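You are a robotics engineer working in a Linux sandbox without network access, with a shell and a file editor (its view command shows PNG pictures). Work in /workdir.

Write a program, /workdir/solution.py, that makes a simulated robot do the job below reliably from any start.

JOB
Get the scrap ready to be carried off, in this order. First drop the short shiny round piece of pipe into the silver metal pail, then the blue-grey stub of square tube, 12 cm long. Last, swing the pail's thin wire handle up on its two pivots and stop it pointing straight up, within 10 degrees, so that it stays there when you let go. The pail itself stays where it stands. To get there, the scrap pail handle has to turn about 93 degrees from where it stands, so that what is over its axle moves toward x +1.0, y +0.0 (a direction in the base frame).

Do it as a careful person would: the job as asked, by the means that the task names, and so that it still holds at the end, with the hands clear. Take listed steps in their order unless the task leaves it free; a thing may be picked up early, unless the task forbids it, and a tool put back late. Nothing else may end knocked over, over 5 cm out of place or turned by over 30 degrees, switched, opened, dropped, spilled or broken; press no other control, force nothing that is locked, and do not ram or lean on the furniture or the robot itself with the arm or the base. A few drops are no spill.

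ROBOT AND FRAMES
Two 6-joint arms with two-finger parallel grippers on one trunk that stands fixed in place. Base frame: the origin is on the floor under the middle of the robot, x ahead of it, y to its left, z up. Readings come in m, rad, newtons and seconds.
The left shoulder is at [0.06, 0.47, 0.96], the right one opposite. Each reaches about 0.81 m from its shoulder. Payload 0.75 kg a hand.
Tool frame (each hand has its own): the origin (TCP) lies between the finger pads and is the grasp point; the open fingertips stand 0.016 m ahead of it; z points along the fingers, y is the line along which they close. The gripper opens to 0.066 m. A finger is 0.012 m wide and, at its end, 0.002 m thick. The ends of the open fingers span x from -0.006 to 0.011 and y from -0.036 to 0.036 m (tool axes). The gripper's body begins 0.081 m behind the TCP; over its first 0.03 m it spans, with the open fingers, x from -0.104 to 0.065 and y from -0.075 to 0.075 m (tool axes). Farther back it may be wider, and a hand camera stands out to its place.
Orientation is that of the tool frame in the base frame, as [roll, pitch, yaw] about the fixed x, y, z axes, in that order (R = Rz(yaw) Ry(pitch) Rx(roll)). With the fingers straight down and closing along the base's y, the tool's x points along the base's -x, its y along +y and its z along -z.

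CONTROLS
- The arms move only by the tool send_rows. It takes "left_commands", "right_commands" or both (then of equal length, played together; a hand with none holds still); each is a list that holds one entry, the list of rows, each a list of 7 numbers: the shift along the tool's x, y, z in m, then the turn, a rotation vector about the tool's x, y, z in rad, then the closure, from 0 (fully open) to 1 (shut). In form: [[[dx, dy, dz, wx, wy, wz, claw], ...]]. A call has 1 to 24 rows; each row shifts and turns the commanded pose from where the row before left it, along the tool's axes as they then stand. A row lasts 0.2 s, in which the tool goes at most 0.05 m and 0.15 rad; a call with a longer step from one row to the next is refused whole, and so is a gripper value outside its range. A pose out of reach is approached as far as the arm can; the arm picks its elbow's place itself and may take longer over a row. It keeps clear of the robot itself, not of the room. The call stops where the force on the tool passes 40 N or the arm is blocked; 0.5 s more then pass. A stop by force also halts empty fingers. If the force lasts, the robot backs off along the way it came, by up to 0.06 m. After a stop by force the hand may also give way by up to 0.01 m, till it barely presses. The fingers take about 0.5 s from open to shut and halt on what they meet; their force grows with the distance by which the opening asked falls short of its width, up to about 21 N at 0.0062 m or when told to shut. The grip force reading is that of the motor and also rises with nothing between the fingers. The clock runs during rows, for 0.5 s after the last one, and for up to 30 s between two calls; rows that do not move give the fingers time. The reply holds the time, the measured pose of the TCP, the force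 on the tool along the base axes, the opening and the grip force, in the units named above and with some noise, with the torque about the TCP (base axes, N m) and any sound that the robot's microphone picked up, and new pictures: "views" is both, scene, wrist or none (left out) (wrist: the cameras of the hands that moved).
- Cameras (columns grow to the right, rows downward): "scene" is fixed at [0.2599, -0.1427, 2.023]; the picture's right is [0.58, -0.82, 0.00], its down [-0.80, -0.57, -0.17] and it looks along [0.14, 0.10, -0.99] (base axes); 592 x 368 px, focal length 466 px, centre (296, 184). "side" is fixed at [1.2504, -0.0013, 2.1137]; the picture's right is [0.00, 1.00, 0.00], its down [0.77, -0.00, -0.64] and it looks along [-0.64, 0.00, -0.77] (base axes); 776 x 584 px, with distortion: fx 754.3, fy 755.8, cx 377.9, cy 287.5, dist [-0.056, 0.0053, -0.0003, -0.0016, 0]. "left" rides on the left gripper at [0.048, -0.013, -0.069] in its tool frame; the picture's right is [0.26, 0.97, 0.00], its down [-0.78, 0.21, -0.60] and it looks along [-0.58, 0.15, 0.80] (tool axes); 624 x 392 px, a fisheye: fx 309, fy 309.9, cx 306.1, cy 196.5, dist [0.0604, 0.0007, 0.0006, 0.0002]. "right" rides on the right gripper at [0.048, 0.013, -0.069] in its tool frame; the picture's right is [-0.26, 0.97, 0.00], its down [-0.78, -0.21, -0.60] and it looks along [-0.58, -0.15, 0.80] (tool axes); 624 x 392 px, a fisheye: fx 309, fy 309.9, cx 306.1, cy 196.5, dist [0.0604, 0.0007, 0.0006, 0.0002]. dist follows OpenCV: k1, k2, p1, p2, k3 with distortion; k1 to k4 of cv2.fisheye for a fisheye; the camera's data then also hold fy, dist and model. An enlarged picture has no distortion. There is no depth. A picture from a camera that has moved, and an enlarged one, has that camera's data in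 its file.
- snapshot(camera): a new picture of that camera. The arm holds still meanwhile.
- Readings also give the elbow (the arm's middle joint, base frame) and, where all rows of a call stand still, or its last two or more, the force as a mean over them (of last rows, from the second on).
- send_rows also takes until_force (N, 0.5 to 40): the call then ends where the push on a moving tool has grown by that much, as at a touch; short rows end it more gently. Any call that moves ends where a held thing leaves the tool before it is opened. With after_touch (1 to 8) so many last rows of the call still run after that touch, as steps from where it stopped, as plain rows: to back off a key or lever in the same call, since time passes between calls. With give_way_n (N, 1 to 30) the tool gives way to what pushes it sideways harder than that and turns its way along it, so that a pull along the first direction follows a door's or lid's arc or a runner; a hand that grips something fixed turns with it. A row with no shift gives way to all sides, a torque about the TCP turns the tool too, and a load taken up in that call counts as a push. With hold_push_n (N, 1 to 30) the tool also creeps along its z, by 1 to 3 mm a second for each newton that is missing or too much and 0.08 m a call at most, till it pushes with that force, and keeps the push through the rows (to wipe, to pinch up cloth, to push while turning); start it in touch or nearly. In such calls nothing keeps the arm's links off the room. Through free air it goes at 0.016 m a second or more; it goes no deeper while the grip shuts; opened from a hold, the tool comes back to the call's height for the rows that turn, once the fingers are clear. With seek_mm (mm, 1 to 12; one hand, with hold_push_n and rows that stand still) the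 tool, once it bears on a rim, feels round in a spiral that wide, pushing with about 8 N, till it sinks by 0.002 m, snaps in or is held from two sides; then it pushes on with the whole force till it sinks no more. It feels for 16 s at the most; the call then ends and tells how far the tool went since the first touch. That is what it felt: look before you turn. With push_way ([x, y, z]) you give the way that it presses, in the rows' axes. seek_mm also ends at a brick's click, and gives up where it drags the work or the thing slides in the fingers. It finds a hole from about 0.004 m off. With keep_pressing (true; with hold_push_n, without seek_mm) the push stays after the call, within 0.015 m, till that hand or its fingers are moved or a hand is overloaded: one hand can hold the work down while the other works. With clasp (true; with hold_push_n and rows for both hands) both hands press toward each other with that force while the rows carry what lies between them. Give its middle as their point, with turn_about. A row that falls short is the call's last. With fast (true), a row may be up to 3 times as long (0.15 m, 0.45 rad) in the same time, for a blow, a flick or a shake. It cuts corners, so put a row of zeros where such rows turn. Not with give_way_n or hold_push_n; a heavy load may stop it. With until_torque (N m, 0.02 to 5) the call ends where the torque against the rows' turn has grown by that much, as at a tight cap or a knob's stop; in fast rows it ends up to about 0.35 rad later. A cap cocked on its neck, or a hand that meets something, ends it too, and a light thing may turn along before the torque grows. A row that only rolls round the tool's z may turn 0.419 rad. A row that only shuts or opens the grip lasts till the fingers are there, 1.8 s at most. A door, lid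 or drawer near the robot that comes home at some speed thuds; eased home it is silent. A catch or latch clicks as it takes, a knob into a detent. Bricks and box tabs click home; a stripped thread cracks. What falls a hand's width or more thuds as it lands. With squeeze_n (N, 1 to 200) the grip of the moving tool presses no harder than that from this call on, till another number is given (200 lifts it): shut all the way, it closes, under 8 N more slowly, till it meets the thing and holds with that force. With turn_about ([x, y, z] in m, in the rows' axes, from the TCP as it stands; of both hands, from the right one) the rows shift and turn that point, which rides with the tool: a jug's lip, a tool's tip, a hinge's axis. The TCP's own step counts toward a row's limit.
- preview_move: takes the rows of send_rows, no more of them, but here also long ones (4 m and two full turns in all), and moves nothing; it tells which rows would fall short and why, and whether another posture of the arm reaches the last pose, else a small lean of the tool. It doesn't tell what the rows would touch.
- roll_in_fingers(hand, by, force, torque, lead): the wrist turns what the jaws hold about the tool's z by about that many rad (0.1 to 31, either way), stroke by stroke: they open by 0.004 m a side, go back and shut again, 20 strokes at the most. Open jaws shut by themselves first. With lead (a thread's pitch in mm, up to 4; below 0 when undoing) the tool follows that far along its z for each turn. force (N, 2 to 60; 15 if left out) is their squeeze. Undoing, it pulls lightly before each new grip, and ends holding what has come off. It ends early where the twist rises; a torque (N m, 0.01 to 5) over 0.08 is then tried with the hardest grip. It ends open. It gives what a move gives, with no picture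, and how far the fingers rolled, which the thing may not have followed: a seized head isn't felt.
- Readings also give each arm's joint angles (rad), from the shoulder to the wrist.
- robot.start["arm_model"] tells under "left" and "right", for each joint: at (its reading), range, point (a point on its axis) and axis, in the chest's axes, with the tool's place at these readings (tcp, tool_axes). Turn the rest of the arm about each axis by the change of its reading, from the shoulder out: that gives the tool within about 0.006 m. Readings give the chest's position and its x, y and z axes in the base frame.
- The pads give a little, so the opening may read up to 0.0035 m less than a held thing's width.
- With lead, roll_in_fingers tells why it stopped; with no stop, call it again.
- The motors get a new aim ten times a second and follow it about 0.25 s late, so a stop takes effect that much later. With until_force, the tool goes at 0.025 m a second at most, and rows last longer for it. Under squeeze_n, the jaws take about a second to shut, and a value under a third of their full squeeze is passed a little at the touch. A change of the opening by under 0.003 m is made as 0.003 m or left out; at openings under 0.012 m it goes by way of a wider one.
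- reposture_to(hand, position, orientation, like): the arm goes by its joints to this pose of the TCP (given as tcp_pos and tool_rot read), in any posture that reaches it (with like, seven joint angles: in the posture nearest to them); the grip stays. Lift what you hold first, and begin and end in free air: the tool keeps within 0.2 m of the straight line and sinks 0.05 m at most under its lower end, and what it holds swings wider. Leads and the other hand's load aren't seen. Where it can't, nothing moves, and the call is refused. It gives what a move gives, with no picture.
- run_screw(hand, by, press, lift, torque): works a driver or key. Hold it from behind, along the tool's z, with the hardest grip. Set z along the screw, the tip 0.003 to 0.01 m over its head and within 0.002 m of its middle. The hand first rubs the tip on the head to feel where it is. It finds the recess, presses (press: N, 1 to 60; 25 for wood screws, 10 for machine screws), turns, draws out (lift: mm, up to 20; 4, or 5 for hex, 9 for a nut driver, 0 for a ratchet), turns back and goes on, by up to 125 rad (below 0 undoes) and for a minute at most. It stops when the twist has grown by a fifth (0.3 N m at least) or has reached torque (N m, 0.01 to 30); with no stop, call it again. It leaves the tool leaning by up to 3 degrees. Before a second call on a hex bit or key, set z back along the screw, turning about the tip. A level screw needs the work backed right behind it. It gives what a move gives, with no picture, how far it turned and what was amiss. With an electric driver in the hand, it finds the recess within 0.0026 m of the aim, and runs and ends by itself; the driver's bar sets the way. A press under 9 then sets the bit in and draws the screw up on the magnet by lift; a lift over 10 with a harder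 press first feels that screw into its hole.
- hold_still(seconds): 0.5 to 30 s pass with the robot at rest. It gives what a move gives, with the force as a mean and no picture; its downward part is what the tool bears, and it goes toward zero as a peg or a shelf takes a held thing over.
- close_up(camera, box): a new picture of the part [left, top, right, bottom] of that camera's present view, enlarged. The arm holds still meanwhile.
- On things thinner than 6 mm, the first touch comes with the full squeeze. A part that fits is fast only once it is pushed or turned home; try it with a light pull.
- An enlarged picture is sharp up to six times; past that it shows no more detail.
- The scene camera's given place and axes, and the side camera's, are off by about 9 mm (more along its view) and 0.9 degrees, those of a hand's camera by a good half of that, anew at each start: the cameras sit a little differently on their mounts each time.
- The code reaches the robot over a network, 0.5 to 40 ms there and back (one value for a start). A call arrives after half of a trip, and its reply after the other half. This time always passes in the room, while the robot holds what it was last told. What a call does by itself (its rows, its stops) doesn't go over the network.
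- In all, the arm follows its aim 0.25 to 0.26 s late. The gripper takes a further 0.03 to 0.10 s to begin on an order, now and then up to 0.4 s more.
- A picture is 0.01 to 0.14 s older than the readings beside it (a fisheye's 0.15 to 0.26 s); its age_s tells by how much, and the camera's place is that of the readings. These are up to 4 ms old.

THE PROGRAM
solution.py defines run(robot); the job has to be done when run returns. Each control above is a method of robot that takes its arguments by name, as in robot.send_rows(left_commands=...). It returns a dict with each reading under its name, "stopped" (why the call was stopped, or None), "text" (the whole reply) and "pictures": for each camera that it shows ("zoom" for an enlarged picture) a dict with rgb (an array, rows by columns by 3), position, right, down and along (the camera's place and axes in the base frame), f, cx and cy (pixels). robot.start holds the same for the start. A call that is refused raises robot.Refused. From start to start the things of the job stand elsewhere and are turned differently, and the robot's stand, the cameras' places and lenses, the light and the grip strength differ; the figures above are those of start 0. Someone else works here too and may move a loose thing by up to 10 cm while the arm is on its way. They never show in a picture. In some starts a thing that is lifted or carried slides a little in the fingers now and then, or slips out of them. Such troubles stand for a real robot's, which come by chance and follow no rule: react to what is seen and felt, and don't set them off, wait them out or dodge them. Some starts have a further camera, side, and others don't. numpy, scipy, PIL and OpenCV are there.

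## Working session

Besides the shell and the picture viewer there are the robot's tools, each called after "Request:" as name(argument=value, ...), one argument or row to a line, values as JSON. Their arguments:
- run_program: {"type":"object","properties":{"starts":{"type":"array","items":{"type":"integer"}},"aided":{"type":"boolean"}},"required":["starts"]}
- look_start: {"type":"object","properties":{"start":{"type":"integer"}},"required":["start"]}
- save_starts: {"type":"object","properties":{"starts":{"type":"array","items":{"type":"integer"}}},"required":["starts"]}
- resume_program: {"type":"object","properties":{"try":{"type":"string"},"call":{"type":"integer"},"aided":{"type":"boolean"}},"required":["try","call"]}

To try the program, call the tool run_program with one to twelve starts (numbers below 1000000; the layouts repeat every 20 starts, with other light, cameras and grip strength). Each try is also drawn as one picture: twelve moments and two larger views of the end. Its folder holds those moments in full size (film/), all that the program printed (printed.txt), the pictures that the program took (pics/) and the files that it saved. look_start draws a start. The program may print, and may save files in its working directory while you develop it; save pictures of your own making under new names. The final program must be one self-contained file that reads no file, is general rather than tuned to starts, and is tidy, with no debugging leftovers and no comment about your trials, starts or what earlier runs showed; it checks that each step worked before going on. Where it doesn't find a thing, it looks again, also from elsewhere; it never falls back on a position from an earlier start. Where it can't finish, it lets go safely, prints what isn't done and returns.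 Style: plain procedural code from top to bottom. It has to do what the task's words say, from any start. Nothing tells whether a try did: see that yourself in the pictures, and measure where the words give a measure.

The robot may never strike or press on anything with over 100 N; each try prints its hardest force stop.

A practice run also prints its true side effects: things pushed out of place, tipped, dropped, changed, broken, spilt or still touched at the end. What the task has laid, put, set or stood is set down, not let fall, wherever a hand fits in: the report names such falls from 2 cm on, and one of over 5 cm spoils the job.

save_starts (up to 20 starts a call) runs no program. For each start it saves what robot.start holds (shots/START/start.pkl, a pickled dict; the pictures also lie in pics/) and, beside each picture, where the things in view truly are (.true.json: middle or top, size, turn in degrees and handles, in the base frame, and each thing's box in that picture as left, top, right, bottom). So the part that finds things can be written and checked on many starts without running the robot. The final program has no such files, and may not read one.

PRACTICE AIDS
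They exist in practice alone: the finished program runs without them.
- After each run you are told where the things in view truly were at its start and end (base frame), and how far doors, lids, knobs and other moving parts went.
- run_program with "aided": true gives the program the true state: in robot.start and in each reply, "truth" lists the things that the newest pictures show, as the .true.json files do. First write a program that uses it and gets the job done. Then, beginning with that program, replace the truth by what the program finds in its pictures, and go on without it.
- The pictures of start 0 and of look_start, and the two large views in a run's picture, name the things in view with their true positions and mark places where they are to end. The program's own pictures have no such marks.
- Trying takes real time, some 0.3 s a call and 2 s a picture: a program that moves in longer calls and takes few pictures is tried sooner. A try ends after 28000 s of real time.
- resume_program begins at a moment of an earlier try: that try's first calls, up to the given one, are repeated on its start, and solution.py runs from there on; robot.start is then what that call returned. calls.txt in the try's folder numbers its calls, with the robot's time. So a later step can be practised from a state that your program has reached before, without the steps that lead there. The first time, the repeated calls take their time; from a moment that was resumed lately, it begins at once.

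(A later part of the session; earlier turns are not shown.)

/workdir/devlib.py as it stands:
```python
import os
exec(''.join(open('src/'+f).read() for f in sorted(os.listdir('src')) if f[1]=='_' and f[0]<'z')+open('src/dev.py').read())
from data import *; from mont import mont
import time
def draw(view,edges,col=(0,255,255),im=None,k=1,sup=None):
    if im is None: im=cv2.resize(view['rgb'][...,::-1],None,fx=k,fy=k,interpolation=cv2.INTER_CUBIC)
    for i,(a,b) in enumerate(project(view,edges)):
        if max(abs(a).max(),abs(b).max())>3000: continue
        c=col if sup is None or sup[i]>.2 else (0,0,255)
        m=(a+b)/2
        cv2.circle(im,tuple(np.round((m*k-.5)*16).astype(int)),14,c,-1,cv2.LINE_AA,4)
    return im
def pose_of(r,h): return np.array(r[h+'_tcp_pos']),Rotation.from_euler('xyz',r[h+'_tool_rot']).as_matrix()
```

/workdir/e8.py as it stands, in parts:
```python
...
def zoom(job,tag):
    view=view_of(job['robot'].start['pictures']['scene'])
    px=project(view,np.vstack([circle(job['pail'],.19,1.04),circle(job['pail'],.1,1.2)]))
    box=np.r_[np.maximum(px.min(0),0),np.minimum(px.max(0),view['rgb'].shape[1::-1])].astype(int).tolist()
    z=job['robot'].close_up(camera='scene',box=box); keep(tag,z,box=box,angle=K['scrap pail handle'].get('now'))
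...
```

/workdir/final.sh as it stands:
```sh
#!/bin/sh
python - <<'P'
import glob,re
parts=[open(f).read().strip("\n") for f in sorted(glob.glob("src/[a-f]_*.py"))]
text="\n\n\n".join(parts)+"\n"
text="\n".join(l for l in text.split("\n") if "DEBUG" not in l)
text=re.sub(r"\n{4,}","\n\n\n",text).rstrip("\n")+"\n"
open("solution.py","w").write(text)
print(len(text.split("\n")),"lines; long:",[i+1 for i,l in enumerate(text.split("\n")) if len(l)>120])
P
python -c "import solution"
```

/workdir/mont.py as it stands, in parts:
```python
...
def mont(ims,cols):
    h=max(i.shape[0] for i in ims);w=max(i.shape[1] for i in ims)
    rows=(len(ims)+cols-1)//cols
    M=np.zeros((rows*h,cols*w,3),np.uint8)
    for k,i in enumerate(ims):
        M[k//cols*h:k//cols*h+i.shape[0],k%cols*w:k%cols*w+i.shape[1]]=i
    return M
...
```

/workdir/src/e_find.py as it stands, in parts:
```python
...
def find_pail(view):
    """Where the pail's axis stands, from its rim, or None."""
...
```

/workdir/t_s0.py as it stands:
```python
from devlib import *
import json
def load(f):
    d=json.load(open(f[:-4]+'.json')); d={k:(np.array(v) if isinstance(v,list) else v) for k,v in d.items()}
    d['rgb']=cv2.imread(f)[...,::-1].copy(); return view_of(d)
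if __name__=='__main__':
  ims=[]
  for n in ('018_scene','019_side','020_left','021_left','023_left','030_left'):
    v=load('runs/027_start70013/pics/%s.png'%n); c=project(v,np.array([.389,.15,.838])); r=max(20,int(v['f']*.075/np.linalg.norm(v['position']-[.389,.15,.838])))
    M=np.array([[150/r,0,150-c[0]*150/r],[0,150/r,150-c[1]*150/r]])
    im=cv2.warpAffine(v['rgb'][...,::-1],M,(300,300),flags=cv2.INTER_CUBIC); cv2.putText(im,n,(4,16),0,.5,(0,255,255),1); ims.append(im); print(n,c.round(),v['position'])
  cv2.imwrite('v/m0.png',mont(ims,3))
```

Request:
run_program(
  starts=[1,2,5,7,11,15],
)

```text
start 1: the program crashed; ended at 11 s after 5 calls; force stops 0; side effects: none; picture: runs/030_start1/film.png
truly, at the start (base frame, m): pipe offcut middle [0.421, 0.235, 0.821], turned -153.0 degrees; scrap pail middle [0.47, 0.0, 0.93], turned -90.0 degrees; marked tube stub middle [0.33, -0.24, 0.812], turned -90.0 degrees; scrap pail handle middle [0.377, 0.0, 1.035], turned to 93.0 degrees (shut 93.0, open -93.0); lid middle [0.4, 0.62, 0.919], turned -90.0 degrees; primer tin middle [0.4, 0.62, 0.858], turned -90.0 degrees; paint brush middle [0.27, 0.6, 0.808], turned -88.0 degrees; rag middle [0.392, 0.406, 0.804], its own corners [[0.267, 0.497, 0.802], [0.303, 0.281, 0.804], [0.518, 0.319, 0.803], [0.484, 0.529, 0.803]], 100% lying open; wire brush middle [0.56, 0.6, 0.82], turned -87.0 degrees
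truly, at the end (base frame, m): pipe offcut middle [0.421, 0.235, 0.821], turned -153.0 degrees; scrap pail middle [0.47, 0.0, 0.93], turned -90.0 degrees; marked tube stub middle [0.33, -0.24, 0.812], turned -90.0 degrees; scrap pail handle middle [0.377, 0.0, 1.035], turned to 93.0 degrees (shut 93.0, open -93.0); rag middle [0.392, 0.406, 0.804], its own corners [[0.267, 0.497, 0.802], [0.303, 0.281, 0.804], [0.518, 0.319, 0.803], [0.484, 0.529, 0.803]], 100% lying open; paint brush middle [0.27, 0.6, 0.808], turned -88.0 degrees
truly, parts that move: scrap pail handle turns from 93 (shut) to -93 (open) degrees: 93 at the start, 93 to 93 on the way, 93 at the end
    pipe far 0.63 [413 233 821] 28
    pipe close 0.15 [450 351 843] 49
    pipe close 0.12 [369 256 810] 138
    Fmax 15
Traceback (most recent call last):
  File "solution.py", line 1118, in run
    try: _run(robot)
         ~~~~^^^^^^^
  File "solution.py", line 1087, in run
    job=stand_up(robot); drop_into_pail(job,[PIPE,PIPE_ON_END]); print('in')
  File "solution.py", line 1072, in stand_up
    try: place,w=come_close(job,'left',piece,place,sure)
         ^^^^^^^
TypeError: cannot unpack non-iterable NoneType object

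start 2: the program crashed; ended at 27 s after 10 calls; force stops 0; side effects: pipe stub is still touched; picture: runs/030_start2/film.png
truly, at the start (base frame, m): pipe offcut middle [0.353, 0.315, 0.821], turned 135.0 degrees; scrap pail middle [0.52, 0.1, 0.93], turned -90.0 degrees; marked tube stub middle [0.38, -0.14, 0.812], turned -90.0 degrees; scrap pail handle middle [0.427, 0.1, 1.035], turned to 93.0 degrees (shut 93.0, open -93.0); lid middle [0.45, 0.72, 0.919], turned -90.0 degrees; rag middle [0.442, 0.506, 0.804], its own corners [[0.317, 0.597, 0.802], [0.353, 0.381, 0.804], [0.568, 0.419, 0.803], [0.534, 0.629, 0.803]], 100% lying open; paint brush middle [0.32, 0.7, 0.808], turned -88.0 degrees; primer tin middle [0.45, 0.72, 0.858], turned -90.0 degrees
truly, at the end (base frame, m): pipe offcut middle [0.345, 0.315, 0.88], turned 136.0 degrees; scrap pail middle [0.52, 0.1, 0.93], turned -90.0 degrees; marked tube stub middle [0.38, -0.14, 0.812], turned -90.0 degrees; scrap pail handle middle [0.427, 0.1, 1.035], turned to 93.0 degrees (shut 93.0, open -93.0); rag middle [0.442, 0.506, 0.804], its own corners [[0.317, 0.597, 0.802], [0.353, 0.381, 0.804], [0.568, 0.419, 0.803], [0.534, 0.629, 0.803]], 100% lying open; paint brush middle [0.32, 0.7, 0.808], turned -88.0 degrees; primer tin middle [0.45, 0.72, 0.858], turned -90.0 degrees; lid middle [0.45, 0.72, 0.919], turned -90.0 degrees; wire brush middle [0.61, 0.7, 0.82], turned -87.0 degrees
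truly, parts that move: scrap pail handle turns from 93 (shut) to -93 (open) degrees: 93 at the start, 93 to 93 on the way, 93 at the end
    pipe far 0.56 [381 335 821] 135
    pipe close 0.38 [352 316 809] 138
    pipe close 0.27 [374 291 812] 139
    pipe close 0.55 [346 322 813] 137
    pipe close 0.54 [343 320 812] 136
    left shut 0.0410 t 25 F [-6.9, 3.5, 4.3]
    Fmax 14
Traceback (most recent call last):
  File "solution.py", line 1118, in run
    try: _run(robot)
         ~~~~^^^^^^^
  File "solution.py", line 1087, in run
    job=stand_up(robot); drop_into_pail(job,[PIPE,PIPE_ON_END]); print('in')
  File "solution.py", line 1083, in stand_up
    travel(job,'left',J[0],load); slide(job,'left',t+.001*UP,B,step=.008); set_jaws(job,'left',OPENING)
    ~~~~~~^^^^^^^^^^^^^^^^^^^^^^
  File "solution.py", line 276, in travel
    stopped = follow(job, hand, route(job, hand, goal, load), step, look=look)
                                ~~~~~^^^^^^^^^^^^^^^^^^^^^^^
  File "solution.py", line 241, in route
    raise Trouble("the place is out of the %s arm's reach" % hand)
<run_path>.Trouble: the place is out of the left arm's reach

start 5: the program ran to its end; ended at 87 s after 39 calls; force stops 0; side effects: none; picture: runs/030_start5/film.png
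truly, at the start (base frame, m): pipe offcut middle [0.317, 0.198, 0.821], turned 100.0 degrees; scrap pail middle [0.52, 0.05, 0.93], turned -90.0 degrees; marked tube stub middle [0.38, -0.19, 0.812], turned -90.0 degrees; scrap pail handle middle [0.427, 0.05, 1.035], turned to 93.0 degrees (shut 93.0, open -93.0); lid middle [0.45, 0.67, 0.919], turned -90.0 degrees; rag middle [0.442, 0.456, 0.804], its own corners [[0.317, 0.547, 0.802], [0.353, 0.331, 0.804], [0.568, 0.369, 0.803], [0.534, 0.579, 0.803]], 100% lying open; paint brush middle [0.32, 0.65, 0.808], turned -88.0 degrees; primer tin middle [0.45, 0.67, 0.858], turned -90.0 degrees
truly, at the end (base frame, m): pipe offcut middle [0.54, 0.038, 0.825], turned 140.0 degrees; scrap pail middle [0.52, 0.05, 0.93], turned -90.0 degrees; marked tube stub middle [0.38, -0.19, 0.812], turned -90.0 degrees; scrap pail handle middle [0.427, 0.05, 1.035], turned to 93.0 degrees (shut 93.0, open -93.0); lid middle [0.45, 0.67, 0.919], turned -90.0 degrees; rag middle [0.442, 0.456, 0.804], its own corners [[0.317, 0.547, 0.802], [0.353, 0.331, 0.804], [0.568, 0.369, 0.803], [0.534, 0.579, 0.803]], 100% lying open; paint brush middle [0.32, 0.65, 0.808], turned -88.0 degrees; primer tin middle [0.45, 0.67, 0.858], turned -90.0 degrees
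truly, parts that move: scrap pail handle turns from 93 (shut) to -93 (open) degrees: 93 at the start, 93 to 93 on the way, 93 at the end
    pipe far 0.54 [330 198 821] 98
    pipe close 0.59 [309 195 820] 96
    pipe close 0.57 [311 194 821] 96
    left shut 0.0412 t 15 F [-10.4, 4.9, 5.6]
stood at [-0.141  0.228] r 0.268
    pipe far 0.48 [373 280 855] 0
    pipe close 0.71 [361 286 857] 0
    pipe close 
    pipe close 
    pipe close -0.42 [265 285 782] 0
    floor 0 mm2
    pipe far 0.42 [380 194 855] 0
    pipe close 0.77 [393 211 854] 0
    pipe close 0.73 [391 209 854] 0
    left shut 0.0412 t 69 F [0.0, 0.5, 3.5]
    floor 3752 mm2
in
    Fmax 27

start 7: the program crashed; ended at 21 s after 9 calls; force stops 0; side effects: none; picture: runs/030_start7/film.png
truly, at the start (base frame, m): pipe offcut middle [0.398, 0.178, 0.821], turned 167.0 degrees; scrap pail middle [0.57, -0.05, 0.93], turned -90.0 degrees; marked tube stub middle [0.43, -0.29, 0.812], turned -90.0 degrees; scrap pail handle middle [0.477, -0.05, 1.035], turned to 93.0 degrees (shut 93.0, open -93.0); lid middle [0.5, 0.57, 0.919], turned -90.0 degrees; paint brush middle [0.37, 0.55, 0.808], turned -88.0 degrees; primer tin middle [0.5, 0.57, 0.858], turned -90.0 degrees; rag middle [0.492, 0.356, 0.804], its own corners [[0.367, 0.447, 0.802], [0.403, 0.231, 0.804], [0.618, 0.269, 0.803], [0.584, 0.479, 0.803]], 100% lying open
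truly, at the end (base frame, m): pipe offcut middle [0.375, 0.141, 0.821], turned 55.0 degrees; scrap pail middle [0.57, -0.05, 0.93], turned -90.0 degrees; marked tube stub middle [0.43, -0.29, 0.812], turned -90.0 degrees; scrap pail handle middle [0.477, -0.05, 1.035], turned to 93.0 degrees (shut 93.0, open -93.0); rag middle [0.492, 0.356, 0.804], its own corners [[0.367, 0.447, 0.802], [0.403, 0.231, 0.804], [0.618, 0.269, 0.803], [0.584, 0.479, 0.803]], 100% lying open; paint brush middle [0.37, 0.55, 0.808], turned -88.0 degrees; lid middle [0.5, 0.57, 0.919], turned -90.0 degrees; primer tin middle [0.5, 0.57, 0.858], turned -90.0 degrees; wire brush middle [0.66, 0.55, 0.82], turned -87.0 degrees
truly, parts that move: scrap pail handle turns from 93 (shut) to -93 (open) degrees: 93 at the start, 93 to 93 on the way, 93 at the end
    pipe far 0.48 [389 189 821] 167
    pipe close 0.58 [411 209 816] 172
    pipe close 0.55 [414 203 817] 172
    left shut 0.0405 t 15 F [-4.3, 4.7, 3.7]
    STOP (left hand): the held thing left the tool; the commanded p at [0.414 0.207 0.909]
    Fmax 14
Traceback (most recent call last):
  File "solution.py", line 1118, in run
    try: _run(robot)
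         ~~~~^^^^^^^
  File "solution.py", line 1087, in run
    job=stand_up(robot); drop_into_pail(job,[PIPE,PIPE_ON_END]); print('in')
  File "solution.py", line 1083, in stand_up
    travel(job,'left',J[0],load); slide(job,'left',t+.001*UP,B,step=.008); set_jaws(job,'left',OPENING)
    ~~~~~~^^^^^^^^^^^^^^^^^^^^^^
  File "solution.py", line 281, in travel
    raise Trouble("the %s arm stopped: %s" % (hand, stopped))
<run_path>.Trouble: the left arm stopped: stopped in row 7 (left hand): the held thing left the tool; the commanded pose is now the measured one

start 11: the program crashed; ended at 11 s after 5 calls; force stops 0; side effects: none; picture: runs/030_start11/film.png
truly, at the start (base frame, m): pipe offcut middle [0.403, 0.148, 0.821], turned -132.0 degrees; scrap pail middle [0.52, -0.05, 0.93], turned -90.0 degrees; marked tube stub middle [0.38, -0.29, 0.812], turned -90.0 degrees; scrap pail handle middle [0.427, -0.05, 1.035], turned to 93.0 degrees (shut 93.0, open -93.0); lid middle [0.45, 0.57, 0.919], turned -90.0 degrees; paint brush middle [0.32, 0.55, 0.808], turned -88.0 degrees; primer tin middle [0.45, 0.57, 0.858], turned -90.0 degrees; rag middle [0.442, 0.356, 0.804], its own corners [[0.317, 0.447, 0.802], [0.353, 0.231, 0.804], [0.568, 0.269, 0.803], [0.534, 0.479, 0.803]], 100% lying open
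truly, at the end (base frame, m): pipe offcut middle [0.5, 0.166, 0.821], turned 173.0 degrees; scrap pail middle [0.52, -0.05, 0.93], turned -90.0 degrees; marked tube stub middle [0.38, -0.29, 0.812], turned -90.0 degrees; scrap pail handle middle [0.427, -0.05, 1.035], turned to 93.0 degrees (shut 93.0, open -93.0); rag middle [0.442, 0.356, 0.804], its own corners [[0.317, 0.447, 0.802], [0.353, 0.231, 0.804], [0.568, 0.269, 0.803], [0.534, 0.479, 0.803]], 100% lying open; wire brush middle [0.61, 0.55, 0.82], turned -87.0 degrees; lid middle [0.45, 0.57, 0.919], turned -90.0 degrees; primer tin middle [0.45, 0.57, 0.858], turned -90.0 degrees; paint brush middle [0.32, 0.55, 0.808], turned -88.0 degrees; chipping hammer middle [0.713, 0.575, 0.813], turned -84.0 degrees
truly, parts that move: scrap pail handle turns from 93 (shut) to -93 (open) degrees: 93 at the start, 93 to 93 on the way, 93 at the end
    pipe far 0.62 [418 159 821] 47
    pipe close 0.18 [392 140 820] 47
    pipe close 0.18 [435 139 803] 54
    Fmax 27
Traceback (most recent call last):
  File "solution.py", line 1118, in run
    try: _run(robot)
         ~~~~^^^^^^^
  File "solution.py", line 1087, in run
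    job=stand_up(robot); drop_into_pail(job,[PIPE,PIPE_ON_END]); print('in')
  File "solution.py", line 1072, in stand_up
    try: place,w=come_close(job,'left',piece,place,sure)
         ^^^^^^^
TypeError: cannot unpack non-iterable NoneType object

start 15: the program ran to its end; ended at 71 s after 30 calls; force stops 0; side effects: none; picture: runs/030_start15/film.png
truly, at the start (base frame, m): pipe offcut middle [0.346, 0.294, 0.821], turned -13.0 degrees; scrap pail middle [0.47, 0.1, 0.93], turned -90.0 degrees; marked tube stub middle [0.33, -0.14, 0.812], turned -90.0 degrees; scrap pail handle middle [0.377, 0.1, 1.035], turned to 93.0 degrees (shut 93.0, open -93.0); lid middle [0.4, 0.72, 0.919], turned -90.0 degrees; rag middle [0.392, 0.506, 0.804], its own corners [[0.267, 0.597, 0.802], [0.303, 0.381, 0.804], [0.518, 0.419, 0.803], [0.484, 0.629, 0.803]], 100% lying open; primer tin middle [0.4, 0.72, 0.858], turned -90.0 degrees; paint brush middle [0.27, 0.7, 0.808], turned -88.0 degrees; flat tube offcut middle [0.543, -0.546, 0.805], turned -155.0 degrees
truly, at the end (base frame, m): pipe offcut middle [0.491, 0.093, 0.825], turned -44.0 degrees; scrap pail middle [0.491, 0.086, 0.93], turned -96.0 degrees; marked tube stub middle [0.33, -0.14, 0.812], turned -90.0 degrees; scrap pail handle middle [0.399, 0.096, 1.035], turned to 93.0 degrees (shut 93.0, open -93.0); lid middle [0.4, 0.72, 0.919], turned -90.0 degrees; rag middle [0.392, 0.506, 0.804], its own corners [[0.267, 0.597, 0.802], [0.303, 0.381, 0.804], [0.518, 0.419, 0.803], [0.484, 0.629, 0.803]], 100% lying open; primer tin middle [0.4, 0.72, 0.858], turned -90.0 degrees; paint brush middle [0.27, 0.7, 0.808], turned -88.0 degrees; flat tube offcut middle [0.543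, -0.546, 0.805], turned -155.0 degrees
truly, parts that move: scrap pail handle turns from 93 (shut) to -93 (open) degrees: 93 at the start, 93 to 93 on the way, 93 at the end
    pipe far 0.59 [351 288 821] 166
    pipe close 0.61 [340 277 824] 167
    pipe close 0.54 [333 283 817] 167
    left shut 0.0412 t 20 F [-4.6, 2.7, 3.9]
stood at [-0.221  0.123] r 0.254
    pipe far 0.77 [243 198 855] 0
    pipe close 0.69 [245 202 855] 0
    pipe close 0.66 [240 201 855] 0
    left shut 0.0412 t 54 F [-5.2, 7.1, 2.1]
    floor 3220 mm2
in
    Fmax 26
```

```bash
cd /workdir && cat runs/030_start15/calls.txt | tr '\n' ';'; cat > t_s3.py <<'E'
from t_s0 import *
import glob
for f in sorted(glob.glob('runs/030_start15/pics/*scene.png')+glob.glob('runs/030_start15/pics/*zoom.png')): print(f[-13:],find_pail(load(f)))
fs=sorted(glob.glob('runs/030_start15/film/*')); print([f.split('/')[-1] for f in fs])
ims=[]
for f in fs[:12]:
    im=cv2.imread(f); h,w=im.shape[:2]; im=cv2.resize(im[int(.02*h):int(.75*h),int(.15*w):int(.75*w)],(300,228)); cv2.putText(im,f.split('/')[-1][:-4],(3,14),0,.45,(0,255,255),1); ims.append(im)
cv2.imwrite('v/m0.png',mont(ims,4))
E
python t_s3.py
```

```text
1 0.2 s snapshot;2 0.3 s snapshot;3 6.5 s send_rows;4 8.2 s send_rows;5 14.2 s send_rows;6 15.9 s send_rows;7 18.2 s send_rows;8 19.9 s send_rows;9 22.4 s send_rows;10 28.5 s send_rows;11 30.1 s send_rows;12 32.6 s send_rows;13 34.3 s send_rows;14 37.0 s send_rows;15 41.9 s send_rows;16 41.9 s close_up;17 42.1 s snapshot;18 48.5 s send_rows;19 50.3 s send_rows;20 52.3 s send_rows;21 54.0 s send_rows;22 55.3 s send_rows;23 55.3 s snapshot;24 61.2 s send_rows;25 62.5 s send_rows;26 62.5 s snapshot;27 63.9 s send_rows;28 65.7 s send_rows;29 70.6 s send_rows;30 70.6 s close_up;000_scene.png [0.4712 0.0949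]
001_scene.png [0.4712 0.0944]
002_scene.png [0.4712 0.0961]
/022_zoom.png [0.491  0.0817]
023_scene.png [0.4924 0.0829]
031_scene.png [0.4925 0.081 ]
035_scene.png [0.4908 0.0818]
/040_zoom.png [0.4912 0.0815]
['00_0s.png', '01_0s.png', '02_7s.png', '03_14s.png', '04_29s.png', '05_34s.png', '06_42s.png', '07_48s.png', '08_55s.png', '09_61s.png', '10_71s.png', '11_71s.png']
```

View /workdir/v/m0.png

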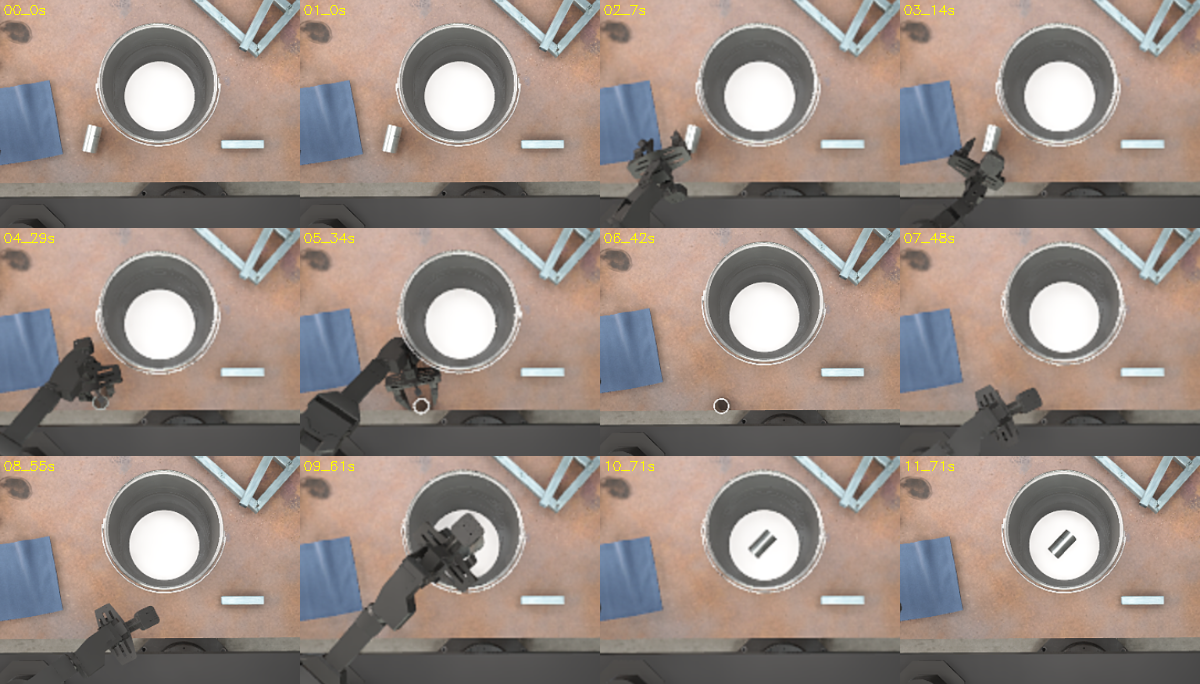

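```bash
cd /workdir && ./final.sh && cp solution.py solution_good2.py && sed -n '/^def look_for/,/^# ----/p;/^def drop_into_pail/,/^# ----/p' solution.py
```

```text
1043 lines; long: []
def look_for(job, forms, misses):
    """The piece's likeliest form and place, or None, and whether it is sure. Places tried in vain count for less."""
    best, best_piece, best_place = 0.25, forms[0], None
    for view in bench_views(job):
        hide_pail(view, job["pail"])
        for piece in forms:
            for mark, place in find_piece(view, piece, job["pail"], 0.7, close=False):
                mark -= 0.12 * sum(form is piece and np.linalg.norm(place[:2] - at[:2]) < 0.04 for form, at in misses)
                if mark > best:
                    best, best_piece, best_place = mark, piece, place
        if best > best_piece["sure"]:
            break
    for hand in SHOULDER:
        park(job, hand)
    return best_piece, best_place, best > best_piece["sure"]


# ---------------------------------------------------------------- the scrap
def drop_into_pail(job, forms):
    """Find a piece, in any of its forms, and drop it into the pail; after a slip, find it anew."""
    view, pail = look_into_pail(job)
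    floor = pail_floor(view, pail)
    misses, released, landed = [], False, False
    for _ in range(15):
        piece, place, sure = look_for(job, forms, misses)
        # With only one of the two signs, the piece also has to be gone from the bench.
        if (released or landed) and not sure:
            return
        if place is None or len(misses) > 4:
            break
        hand, found = None, None
        try:
            hand = choose_grasp(job, piece, place, list(SHOULDER))[0]
            found = come_close(job, hand, piece, place, sure)
            if found:
                carry_to_pail(job, hand, piece, *found)
                released = True
        except Trouble as trouble:
            print("%s: %s" % (piece["name"], trouble))
        if not found:
            misses.append((piece, place))
        if hand:
            let_go(job, hand)
        view, now = look_into_pail(job)
        covered = newly_covered(floor, pail_floor(view, pail if np.linalg.norm(now - pail) < 0.012 else now))
        landed = covered > 0.25 * piece["length"] * piece["width"]
        if released and landed:
            return
    raise Trouble("the %s could not be found and taken" % forms[0]["name"])


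# ---------------------------------------------------------------- the handle
```

Request:
run_program(
  starts=[70013,201,202,203,204,205,206,207,208,209,210,211],
)

```text
start 70013: the program ran to its end; ended at 147 s after 70 calls; force stops 0; side effects: none; picture: runs/031_start70013/film.png
truly, at the start (base frame, m): pipe offcut middle [0.377, 0.124, 0.821], turned 4.0 degrees; scrap pail middle [0.57, -0.05, 0.93], turned -90.0 degrees; marked tube stub middle [0.43, -0.29, 0.812], turned -90.0 degrees; scrap pail handle middle [0.477, -0.05, 1.035], turned to 93.0 degrees (shut 93.0, open -93.0); lid middle [0.5, 0.57, 0.919], turned -90.0 degrees; paint brush middle [0.37, 0.55, 0.808], turned -88.0 degrees; primer tin middle [0.5, 0.57, 0.858], turned -90.0 degrees; rag middle [0.492, 0.356, 0.804], its own corners [[0.367, 0.447, 0.802], [0.403, 0.231, 0.804], [0.618, 0.269, 0.803], [0.584, 0.479, 0.803]], 100% lying open
truly, at the end (base frame, m): pipe offcut middle [0.551, -0.005, 0.842], turned 85.0 degrees; scrap pail middle [0.57, -0.049, 0.93], turned -90.0 degrees; marked tube stub middle [0.599, -0.031, 0.816], turned -140.0 degrees; scrap pail handle middle [0.567, -0.049, 1.133], turned to 1.8 degrees (shut 93.0, open -93.0); lid middle [0.5, 0.57, 0.919], turned -90.0 degrees; paint brush middle [0.37, 0.55, 0.808], turned -88.0 degrees; primer tin middle [0.5, 0.57, 0.858], turned -90.0 degrees; rag middle [0.492, 0.356, 0.804], its own corners [[0.367, 0.447, 0.802], [0.403, 0.231, 0.804], [0.618, 0.269, 0.803], [0.584, 0.479, 0.803]], 100% lying open
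truly, parts that move: scrap pail handle turns from 93 (shut) to -93 (open) degrees: 93 at the start, 1.8 to 93 on the way, 1.8 at the end
pipe: the left arm stopped: stopped in row 1 (left hand): the held thing left the tool; the commanded pose is now the measured one
done: drop the pipe into the pail
done: drop the tube stub into the pail
done: stand the handle upright

start 201: the program ran to its end; ended at 111 s after 54 calls; force stops 0; side effects: none; picture: runs/031_start201/film.png
truly, at the start (base frame, m): pipe offcut middle [0.421, 0.235, 0.821], turned -153.0 degrees; scrap pail middle [0.47, 0.0, 0.93], turned -90.0 degrees; marked tube stub middle [0.33, -0.24, 0.812], turned -90.0 degrees; scrap pail handle middle [0.377, 0.0, 1.035], turned to 93.0 degrees (shut 93.0, open -93.0); lid middle [0.4, 0.62, 0.919], turned -90.0 degrees; primer tin middle [0.4, 0.62, 0.858], turned -90.0 degrees; paint brush middle [0.27, 0.6, 0.808], turned -88.0 degrees; rag middle [0.392, 0.406, 0.804], its own corners [[0.267, 0.497, 0.802], [0.303, 0.281, 0.804], [0.518, 0.319, 0.803], [0.484, 0.529, 0.803]], 100% lying open; wire brush middle [0.56, 0.6, 0.82], turned -87.0 degrees
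truly, at the end (base frame, m): pipe offcut middle [0.503, -0.05, 0.825], turned -64.0 degrees; scrap pail middle [0.47, 0.0, 0.93], turned -90.0 degrees; marked tube stub middle [0.482, 0.036, 0.816], turned -124.0 degrees; scrap pail handle middle [0.469, 0.0, 1.133], turned to 0.4 degrees (shut 93.0, open -93.0); lid middle [0.4, 0.62, 0.919], turned -90.0 degrees; primer tin middle [0.4, 0.62, 0.858], turned -90.0 degrees; paint brush middle [0.27, 0.6, 0.808], turned -88.0 degrees; rag middle [0.392, 0.406, 0.804], its own corners [[0.267, 0.497, 0.802], [0.303, 0.281, 0.804], [0.518, 0.319, 0.803], [0.484, 0.529, 0.803]], 100% lying open; wire brush middle [0.56, 0.6, 0.82], turned -87.0 degrees
truly, parts that move: scrap pail handle turns from 93 (shut) to -93 (open) degrees: 93 at the start, 0.4 to 93 on the way, 0.4 at the end
done: drop the pipe into the pail
done: drop the tube stub into the pail
done: stand the handle upright

start 202: the program ran to its end; ended at 134 s after 65 calls; force stops 0; side effects: none; picture: runs/031_start202/film.png
truly, at the start (base frame, m): pipe offcut middle [0.353, 0.315, 0.821], turned 135.0 degrees; scrap pail middle [0.52, 0.1, 0.93], turned -90.0 degrees; marked tube stub middle [0.38, -0.14, 0.812], turned -90.0 degrees; scrap pail handle middle [0.427, 0.1, 1.035], turned to 93.0 degrees (shut 93.0, open -93.0); lid middle [0.45, 0.72, 0.919], turned -90.0 degrees; rag middle [0.442, 0.506, 0.804], its own corners [[0.317, 0.597, 0.802], [0.353, 0.381, 0.804], [0.568, 0.419, 0.803], [0.534, 0.629, 0.803]], 100% lying open; paint brush middle [0.32, 0.7, 0.808], turned -88.0 degrees; primer tin middle [0.45, 0.72, 0.858], turned -90.0 degrees
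truly, at the end (base frame, m): pipe offcut middle [0.561, 0.059, 0.825], turned 137.0 degrees; scrap pail middle [0.52, 0.1, 0.93], turned -90.0 degrees; marked tube stub middle [0.533, 0.116, 0.816], turned -129.0 degrees; scrap pail handle middle [0.517, 0.1, 1.133], turned to 1.7 degrees (shut 93.0, open -93.0); lid middle [0.45, 0.72, 0.919], turned -90.0 degrees; rag middle [0.442, 0.506, 0.804], its own corners [[0.317, 0.597, 0.802], [0.353, 0.381, 0.804], [0.568, 0.419, 0.803], [0.534, 0.629, 0.803]], 100% lying open; paint brush middle [0.32, 0.7, 0.808], turned -88.0 degrees; primer tin middle [0.45, 0.72, 0.858], turned -90.0 degrees
truly, parts that move: scrap pail handle turns from 93 (shut) to -93 (open) degrees: 93 at the start, 1.7 to 93 on the way, 1.7 at the end
pipe: the left arm stopped: stopped in row 4 (left hand): the held thing left the tool; the commanded pose is now the measured one
done: drop the pipe into the pail
done: drop the tube stub into the pail
done: stand the handle upright

start 203: the program ran to its end; ended at 108 s after 53 calls; force stops 0; side effects: none; picture: runs/031_start203/film.png
truly, at the start (base frame, m): pipe offcut middle [0.508, 0.261, 0.821], turned -167.0 degrees; scrap pail middle [0.52, 0.05, 0.93], turned -90.0 degrees; marked tube stub middle [0.38, -0.19, 0.812], turned -90.0 degrees; scrap pail handle middle [0.427, 0.05, 1.035], turned to 93.0 degrees (shut 93.0, open -93.0); lid middle [0.45, 0.67, 0.919], turned -90.0 degrees; rag middle [0.442, 0.456, 0.804], its own corners [[0.317, 0.547, 0.802], [0.353, 0.331, 0.804], [0.568, 0.369, 0.803], [0.534, 0.579, 0.803]], 100% lying open; paint brush middle [0.32, 0.65, 0.808], turned -88.0 degrees; primer tin middle [0.45,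 0.67, 0.858], turned -90.0 degrees
truly, at the end (base frame, m): pipe offcut middle [0.53, 0.053, 0.842], turned -46.0 degrees; scrap pail middle [0.52, 0.05, 0.93], turned -90.0 degrees; marked tube stub middle [0.476, 0.045, 0.816], turned 67.0 degrees; scrap pail handle middle [0.519, 0.05, 1.133], turned to 0.6 degrees (shut 93.0, open -93.0); lid middle [0.45, 0.67, 0.919], turned -90.0 degrees; rag middle [0.442, 0.456, 0.804], its own corners [[0.317, 0.547, 0.802], [0.353, 0.331, 0.804], [0.568, 0.369, 0.803], [0.534, 0.579, 0.803]], 100% lying open; paint brush middle [0.32, 0.65, 0.808], turned -88.0 degrees; primer tin middle [0.45, 0.67, 0.858], turned -90.0 degrees
truly, parts that move: scrap pail handle turns from 93 (shut) to -93 (open) degrees: 93 at the start, 0.6 to 93 on the way, 0.6 at the end
done: drop the pipe into the pail
done: drop the tube stub into the pail
done: stand the handle upright

start 204: the program ran to its end; ended at 110 s after 54 calls; force stops 0; side effects: none; picture: runs/031_start204/film.png
truly, at the start (base frame, m): pipe offcut middle [0.393, 0.156, 0.821], turned 96.0 degrees; scrap pail middle [0.52, -0.05, 0.93], turned -90.0 degrees; marked tube stub middle [0.38, -0.29, 0.812], turned -90.0 degrees; scrap pail handle middle [0.427, -0.05, 1.035], turned to 93.0 degrees (shut 93.0, open -93.0); lid middle [0.45, 0.57, 0.919], turned -90.0 degrees; paint brush middle [0.32, 0.55, 0.808], turned -88.0 degrees; primer tin middle [0.45, 0.57, 0.858], turned -90.0 degrees; rag middle [0.442, 0.356, 0.804], its own corners [[0.317, 0.447, 0.802], [0.353, 0.231, 0.804], [0.568, 0.269, 0.803], [0.534, 0.479, 0.803]], 100% lying open
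truly, at the end (base frame, m): pipe offcut middle [0.562, -0.093, 0.825], turned 131.0 degrees; scrap pail middle [0.52, -0.05, 0.93], turned -90.0 degrees; marked tube stub middle [0.549, -0.027, 0.816], turned -133.0 degrees; scrap pail handle middle [0.517, -0.05, 1.133], turned to 1.8 degrees (shut 93.0, open -93.0); lid middle [0.45, 0.57, 0.919], turned -90.0 degrees; paint brush middle [0.32, 0.55, 0.808], turned -88.0 degrees; primer tin middle [0.45, 0.57, 0.858], turned -90.0 degrees; rag middle [0.442, 0.356, 0.804], its own corners [[0.317, 0.447, 0.802], [0.353, 0.231, 0.804], [0.568, 0.269, 0.803], [0.534, 0.479, 0.803]], 100% lying open
truly, parts that move: scrap pail handle turns from 93 (shut) to -93 (open) degrees: 93 at the start, 1.8 to 93 on the way, 1.8 at the end
done: drop the pipe into the pail
done: drop the tube stub into the pail
done: stand the handle upright

start 205: the program ran to its end; ended at 176 s after 85 calls; force stops 0; side effects: none; picture: runs/031_start205/film.png
truly, at the start (base frame, m): pipe offcut middle [0.317, 0.198, 0.821], turned 100.0 degrees; scrap pail middle [0.52, 0.05, 0.93], turned -90.0 degrees; marked tube stub middle [0.38, -0.19, 0.812], turned -90.0 degrees; scrap pail handle middle [0.427, 0.05, 1.035], turned to 93.0 degrees (shut 93.0, open -93.0); lid middle [0.45, 0.67, 0.919], turned -90.0 degrees; rag middle [0.442, 0.456, 0.804], its own corners [[0.317, 0.547, 0.802], [0.353, 0.331, 0.804], [0.568, 0.369, 0.803], [0.534, 0.579, 0.803]], 100% lying open; paint brush middle [0.32, 0.65, 0.808], turned -88.0 degrees; primer tin middle [0.45, 0.67, 0.858], turned -90.0 degrees
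truly, at the end (base frame, m): pipe offcut middle [0.499, 0.033, 0.825], turned 139.0 degrees; scrap pail middle [0.519, 0.05, 0.93], turned -90.0 degrees; marked tube stub middle [0.58, 0.104, 0.864], turned -115.0 degrees; scrap pail handle middle [0.519, 0.05, 1.133], turned to 0.1 degrees (shut 93.0, open -93.0); lid middle [0.45, 0.67, 0.919], turned -90.0 degrees; rag middle [0.442, 0.456, 0.804], its own corners [[0.317, 0.547, 0.802], [0.353, 0.331, 0.804], [0.568, 0.369, 0.803], [0.534, 0.579, 0.803]], 100% lying open; paint brush middle [0.32, 0.65, 0.808], turned -88.0 degrees; primer tin middle [0.45, 0.67, 0.858], turned -90.0 degrees
truly, parts that move: scrap pail handle turns from 93 (shut) to -93 (open) degrees: 93 at the start, 0.1 to 93 on the way, 0.1 at the end
pipe: the left arm stopped: stopped in row 5 (left hand): the held thing left the tool; the commanded pose is now the measured one
pipe: the left arm stopped: stopped in row 5 (left hand): the held thing left the tool; the commanded pose is now the measured one
pipe: the left arm stopped: stopped in row 5 (left hand): the held thing left the tool; the commanded pose is now the measured one
done: drop the pipe into the pail
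done: drop the tube stub into the pail
done: stand the handle upright

start 206: the program ran to its end; ended at 109 s after 53 calls; force stops 0; side effects: none; picture: runs/031_start206/film.png
truly, at the start (base frame, m): pipe offcut middle [0.268, 0.226, 0.821], turned -6.0 degrees; scrap pail middle [0.47, 0.0, 0.93], turned -90.0 degrees; marked tube stub middle [0.33, -0.24, 0.812], turned -90.0 degrees; scrap pail handle middle [0.377, 0.0, 1.035], turned to 93.0 degrees (shut 93.0, open -93.0); lid middle [0.4, 0.62, 0.919], turned -90.0 degrees; primer tin middle [0.4, 0.62, 0.858], turned -90.0 degrees; rag middle [0.392, 0.406, 0.804], its own corners [[0.267, 0.497, 0.802], [0.303, 0.281, 0.804], [0.518, 0.319, 0.803], [0.484, 0.529, 0.803]], 100% lying open; paint brush middle [0.27, 0.6, 0.808], turned -88.0 degrees; wire brush middle [0.56, 0.6, 0.82], turned -87.0 degrees
truly, at the end (base frame, m): pipe offcut middle [0.497, -0.052, 0.825], turned -52.0 degrees; scrap pail middle [0.47, 0.001, 0.93], turned -90.0 degrees; marked tube stub middle [0.466, 0.018, 0.816], turned -123.0 degrees; scrap pail handle middle [0.475, 0.001, 1.133], turned to -2.9 degrees (shut 93.0, open -93.0); lid middle [0.4, 0.62, 0.919], turned -90.0 degrees; primer tin middle [0.4, 0.62, 0.858], turned -90.0 degrees; paint brush middle [0.27, 0.6, 0.808], turned -88.0 degrees; rag middle [0.392, 0.406, 0.804], its own corners [[0.267, 0.497, 0.802], [0.303, 0.281, 0.804], [0.518, 0.319, 0.803], [0.484, 0.529, 0.803]], 100% lying open; wire brush middle [0.56, 0.6, 0.82], turned -87.0 degrees
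truly, parts that move: scrap pail handle turns from 93 (shut) to -93 (open) degrees: 93 at the start, -2.9 to 93 on the way, -2.9 at the end
done: drop the pipe into the pail
done: drop the tube stub into the pail
done: stand the handle upright

start 207: the program ran to its end; ended at 109 s after 53 calls; force stops 0; side effects: none; picture: runs/031_start207/film.png
truly, at the start (base frame, m): pipe offcut middle [0.398, 0.178, 0.821], turned 167.0 degrees; scrap pail middle [0.57, -0.05, 0.93], turned -90.0 degrees; marked tube stub middle [0.43, -0.29, 0.812], turned -90.0 degrees; scrap pail handle middle [0.477, -0.05, 1.035], turned to 93.0 degrees (shut 93.0, open -93.0); lid middle [0.5, 0.57, 0.919], turned -90.0 degrees; paint brush middle [0.37, 0.55, 0.808], turned -88.0 degrees; primer tin middle [0.5, 0.57, 0.858], turned -90.0 degrees; rag middle [0.492, 0.356, 0.804], its own corners [[0.367, 0.447, 0.802], [0.403, 0.231, 0.804], [0.618, 0.269, 0.803], [0.584, 0.479, 0.803]], 100% lying open
truly, at the end (base frame, m): pipe offcut middle [0.513, -0.008, 0.842], turned -60.0 degrees; scrap pail middle [0.571, -0.048, 0.93], turned -90.0 degrees; marked tube stub middle [0.58, -0.016, 0.816], turned -148.0 degrees; scrap pail handle middle [0.574, -0.048, 1.133], turned to -1.9 degrees (shut 93.0, open -93.0); lid middle [0.5, 0.57, 0.919], turned -90.0 degrees; paint brush middle [0.37, 0.55, 0.808], turned -88.0 degrees; primer tin middle [0.5, 0.57, 0.858], turned -90.0 degrees; rag middle [0.492, 0.356, 0.804], its own corners [[0.367, 0.447, 0.802], [0.403, 0.231, 0.804], [0.618, 0.269, 0.803], [0.584, 0.479, 0.803]], 100% lying open
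truly, parts that move: scrap pail handle turns from 93 (shut) to -93 (open) degrees: 93 at the start, -1.9 to 93 on the way, -1.9 at the end
done: drop the pipe into the pail
done: drop the tube stub into the pail
done: stand the handle upright

start 208: the program ran to its end; ended at 151 s after 72 calls; force stops 0; side effects: none; picture: runs/031_start208/film.png
truly, at the start (base frame, m): pipe offcut middle [0.455, 0.22, 0.821], turned -17.0 degrees; scrap pail middle [0.47, 0.0, 0.93], turned -90.0 degrees; marked tube stub middle [0.33, -0.24, 0.812], turned -90.0 degrees; scrap pail handle middle [0.377, 0.0, 1.035], turned to 93.0 degrees (shut 93.0, open -93.0); lid middle [0.4, 0.62, 0.919], turned -90.0 degrees; primer tin middle [0.4, 0.62, 0.858], turned -90.0 degrees; rag middle [0.392, 0.406, 0.804], its own corners [[0.267, 0.497, 0.802], [0.303, 0.281, 0.804], [0.518, 0.319, 0.803], [0.484, 0.529, 0.803]], 100% lying open; paint brush middle [0.27, 0.6, 0.808], turned -88.0 degrees; wire brush middle [0.56, 0.6, 0.82], turned -87.0 degrees
truly, at the end (base frame, m): pipe offcut middle [0.45, -0.061, 0.825], turned 139.0 degrees; scrap pail middle [0.47, 0.001, 0.93], turned -90.0 degrees; marked tube stub middle [0.458, 0.0, 0.816], turned 128.0 degrees; scrap pail handle middle [0.468, 0.001, 1.133], turned to 1.2 degrees (shut 93.0, open -93.0); lid middle [0.4, 0.62, 0.919], turned -90.0 degrees; primer tin middle [0.4, 0.62, 0.858], turned -90.0 degrees; paint brush middle [0.27, 0.6, 0.808], turned -88.0 degrees; rag middle [0.392, 0.406, 0.804], its own corners [[0.267, 0.497, 0.802], [0.303, 0.281, 0.804], [0.518, 0.319, 0.803], [0.484, 0.529, 0.803]], 100% lying open; wire brush middle [0.56, 0.6, 0.82], turned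 -87.0 degrees
truly, parts that move: scrap pail handle turns from 93 (shut) to -93 (open) degrees: 93 at the start, 1.2 to 93 on the way, 1.2 at the end
pipe: the left arm stopped: stopped in row 6 (left hand): the held thing left the tool; the commanded pose is now the measured one
done: drop the pipe into the pail
done: drop the tube stub into the pail
done: stand the handle upright

start 209: the program ran to its end; ended at 114 s after 55 calls; force stops 0; side effects: none; picture: runs/031_start209/film.png
truly, at the start (base frame, m): pipe offcut middle [0.522, 0.267, 0.821], turned 40.0 degrees; scrap pail middle [0.52, 0.05, 0.93], turned -90.0 degrees; marked tube stub middle [0.38, -0.19, 0.812], turned -90.0 degrees; scrap pail handle middle [0.427, 0.05, 1.035], turned to 93.0 degrees (shut 93.0, open -93.0); lid middle [0.45, 0.67, 0.919], turned -90.0 degrees; rag middle [0.442, 0.456, 0.804], its own corners [[0.317, 0.547, 0.802], [0.353, 0.331, 0.804], [0.568, 0.369, 0.803], [0.534, 0.579, 0.803]], 100% lying open; paint brush middle [0.32, 0.65, 0.808], turned -88.0 degrees; primer tin middle [0.45, 0.67, 0.858], turned -90.0 degrees
truly, at the end (base frame, m): pipe offcut middle [0.57, 0.019, 0.825], turned 131.0 degrees; scrap pail middle [0.52, 0.049, 0.93], turned -90.0 degrees; marked tube stub middle [0.57, 0.089, 0.86], turned -151.0 degrees; scrap pail handle middle [0.519, 0.049, 1.133], turned to 0.4 degrees (shut 93.0, open -93.0); lid middle [0.45, 0.67, 0.919], turned -90.0 degrees; rag middle [0.442, 0.456, 0.804], its own corners [[0.317, 0.547, 0.802], [0.353, 0.331, 0.804], [0.568, 0.369, 0.803], [0.534, 0.579, 0.803]], 100% lying open; paint brush middle [0.32, 0.65, 0.808], turned -88.0 degrees; primer tin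 middle [0.45, 0.67, 0.858], turned -90.0 degrees
truly, parts that move: scrap pail handle turns from 93 (shut) to -93 (open) degrees: 93 at the start, 0.4 to 93 on the way, 0.4 at the end
done: drop the pipe into the pail
done: drop the tube stub into the pail
done: stand the handle upright

start 210: the program ran to its end; ended at 109 s after 51 calls; force stops 0; side effects: none; picture: runs/031_start210/film.png
truly, at the start (base frame, m): pipe offcut middle [0.398, 0.237, 0.821], turned -24.0 degrees; scrap pail middle [0.47, 0.0, 0.93], turned -90.0 degrees; marked tube stub middle [0.33, -0.24, 0.812], turned -90.0 degrees; scrap pail handle middle [0.377, 0.0, 1.035], turned to 93.0 degrees (shut 93.0, open -93.0); lid middle [0.4, 0.62, 0.919], turned -90.0 degrees; primer tin middle [0.4, 0.62, 0.858], turned -90.0 degrees; rag middle [0.392, 0.406, 0.804], its own corners [[0.267, 0.497, 0.802], [0.303, 0.281, 0.804], [0.518, 0.319, 0.803], [0.484, 0.529, 0.803]], 100% lying open; paint brush middle [0.27, 0.6, 0.808], turned -88.0 degrees; wire brush middle [0.56, 0.6, 0.82], turned -87.0 degrees
truly, at the end (base frame, m): pipe offcut middle [0.507, -0.044, 0.825], turned -58.0 degrees; scrap pail middle [0.47, 0.0, 0.93], turned -90.0 degrees; marked tube stub middle [0.464, 0.034, 0.816], turned -164.0 degrees; scrap pail handle middle [0.468, 0.0, 1.133], turned to 1.4 degrees (shut 93.0, open -93.0); lid middle [0.4, 0.62, 0.919], turned -90.0 degrees; primer tin middle [0.4, 0.62, 0.858], turned -90.0 degrees; paint brush middle [0.27, 0.6, 0.808], turned -88.0 degrees; rag middle [0.392, 0.406, 0.804], its own corners [[0.267, 0.497, 0.802], [0.303, 0.281, 0.804], [0.518, 0.319, 0.803], [0.484, 0.529, 0.803]], 100% lying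 open; wire brush middle [0.56, 0.6, 0.82], turned -87.0 degrees
truly, parts that move: scrap pail handle turns from 93 (shut) to -93 (open) degrees: 93 at the start, 1.4 to 93 on the way, 1.4 at the end
done: drop the pipe into the pail
done: drop the tube stub into the pail
done: stand the handle upright

start 211: the program ran to its end; ended at 114 s after 55 calls; force stops 0; side effects: none; picture: runs/031_start211/film.png
truly, at the start (base frame, m): pipe offcut middle [0.403, 0.148, 0.821], turned -132.0 degrees; scrap pail middle [0.52, -0.05, 0.93], turned -90.0 degrees; marked tube stub middle [0.38, -0.29, 0.812], turned -90.0 degrees; scrap pail handle middle [0.427, -0.05, 1.035], turned to 93.0 degrees (shut 93.0, open -93.0); lid middle [0.45, 0.57, 0.919], turned -90.0 degrees; paint brush middle [0.32, 0.55, 0.808], turned -88.0 degrees; primer tin middle [0.45, 0.57, 0.858], turned -90.0 degrees; rag middle [0.442, 0.356, 0.804], its own corners [[0.317, 0.447, 0.802], [0.353, 0.231, 0.804], [0.568, 0.269, 0.803], [0.534, 0.479, 0.803]], 100% lying open
truly, at the end (base frame, m): pipe offcut middle [0.524, -0.053, 0.842], turned -143.0 degrees; scrap pail middle [0.52, -0.05, 0.93], turned -89.0 degrees; marked tube stub middle [0.515, -0.091, 0.816], turned -173.0 degrees; scrap pail handle middle [0.517, -0.05, 1.133], turned to 2.0 degrees (shut 93.0, open -93.0); lid middle [0.45, 0.57, 0.919], turned -90.0 degrees; paint brush middle [0.32, 0.55, 0.808], turned -88.0 degrees; primer tin middle [0.45, 0.57, 0.858], turned -90.0 degrees; rag middle [0.442, 0.356, 0.804], its own corners [[0.317, 0.447, 0.802], [0.353, 0.231, 0.804], [0.568, 0.269, 0.803], [0.534, 0.479, 0.803]], 100% lying open
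truly, parts that move: scrap pail handle turns from 93 (shut) to -93 (open) degrees: 93 at the start, 2 to 93 on the way, 2 at the end
done: drop the pipe into the pail
done: drop the tube stub into the pail
done: stand the handle upright
```

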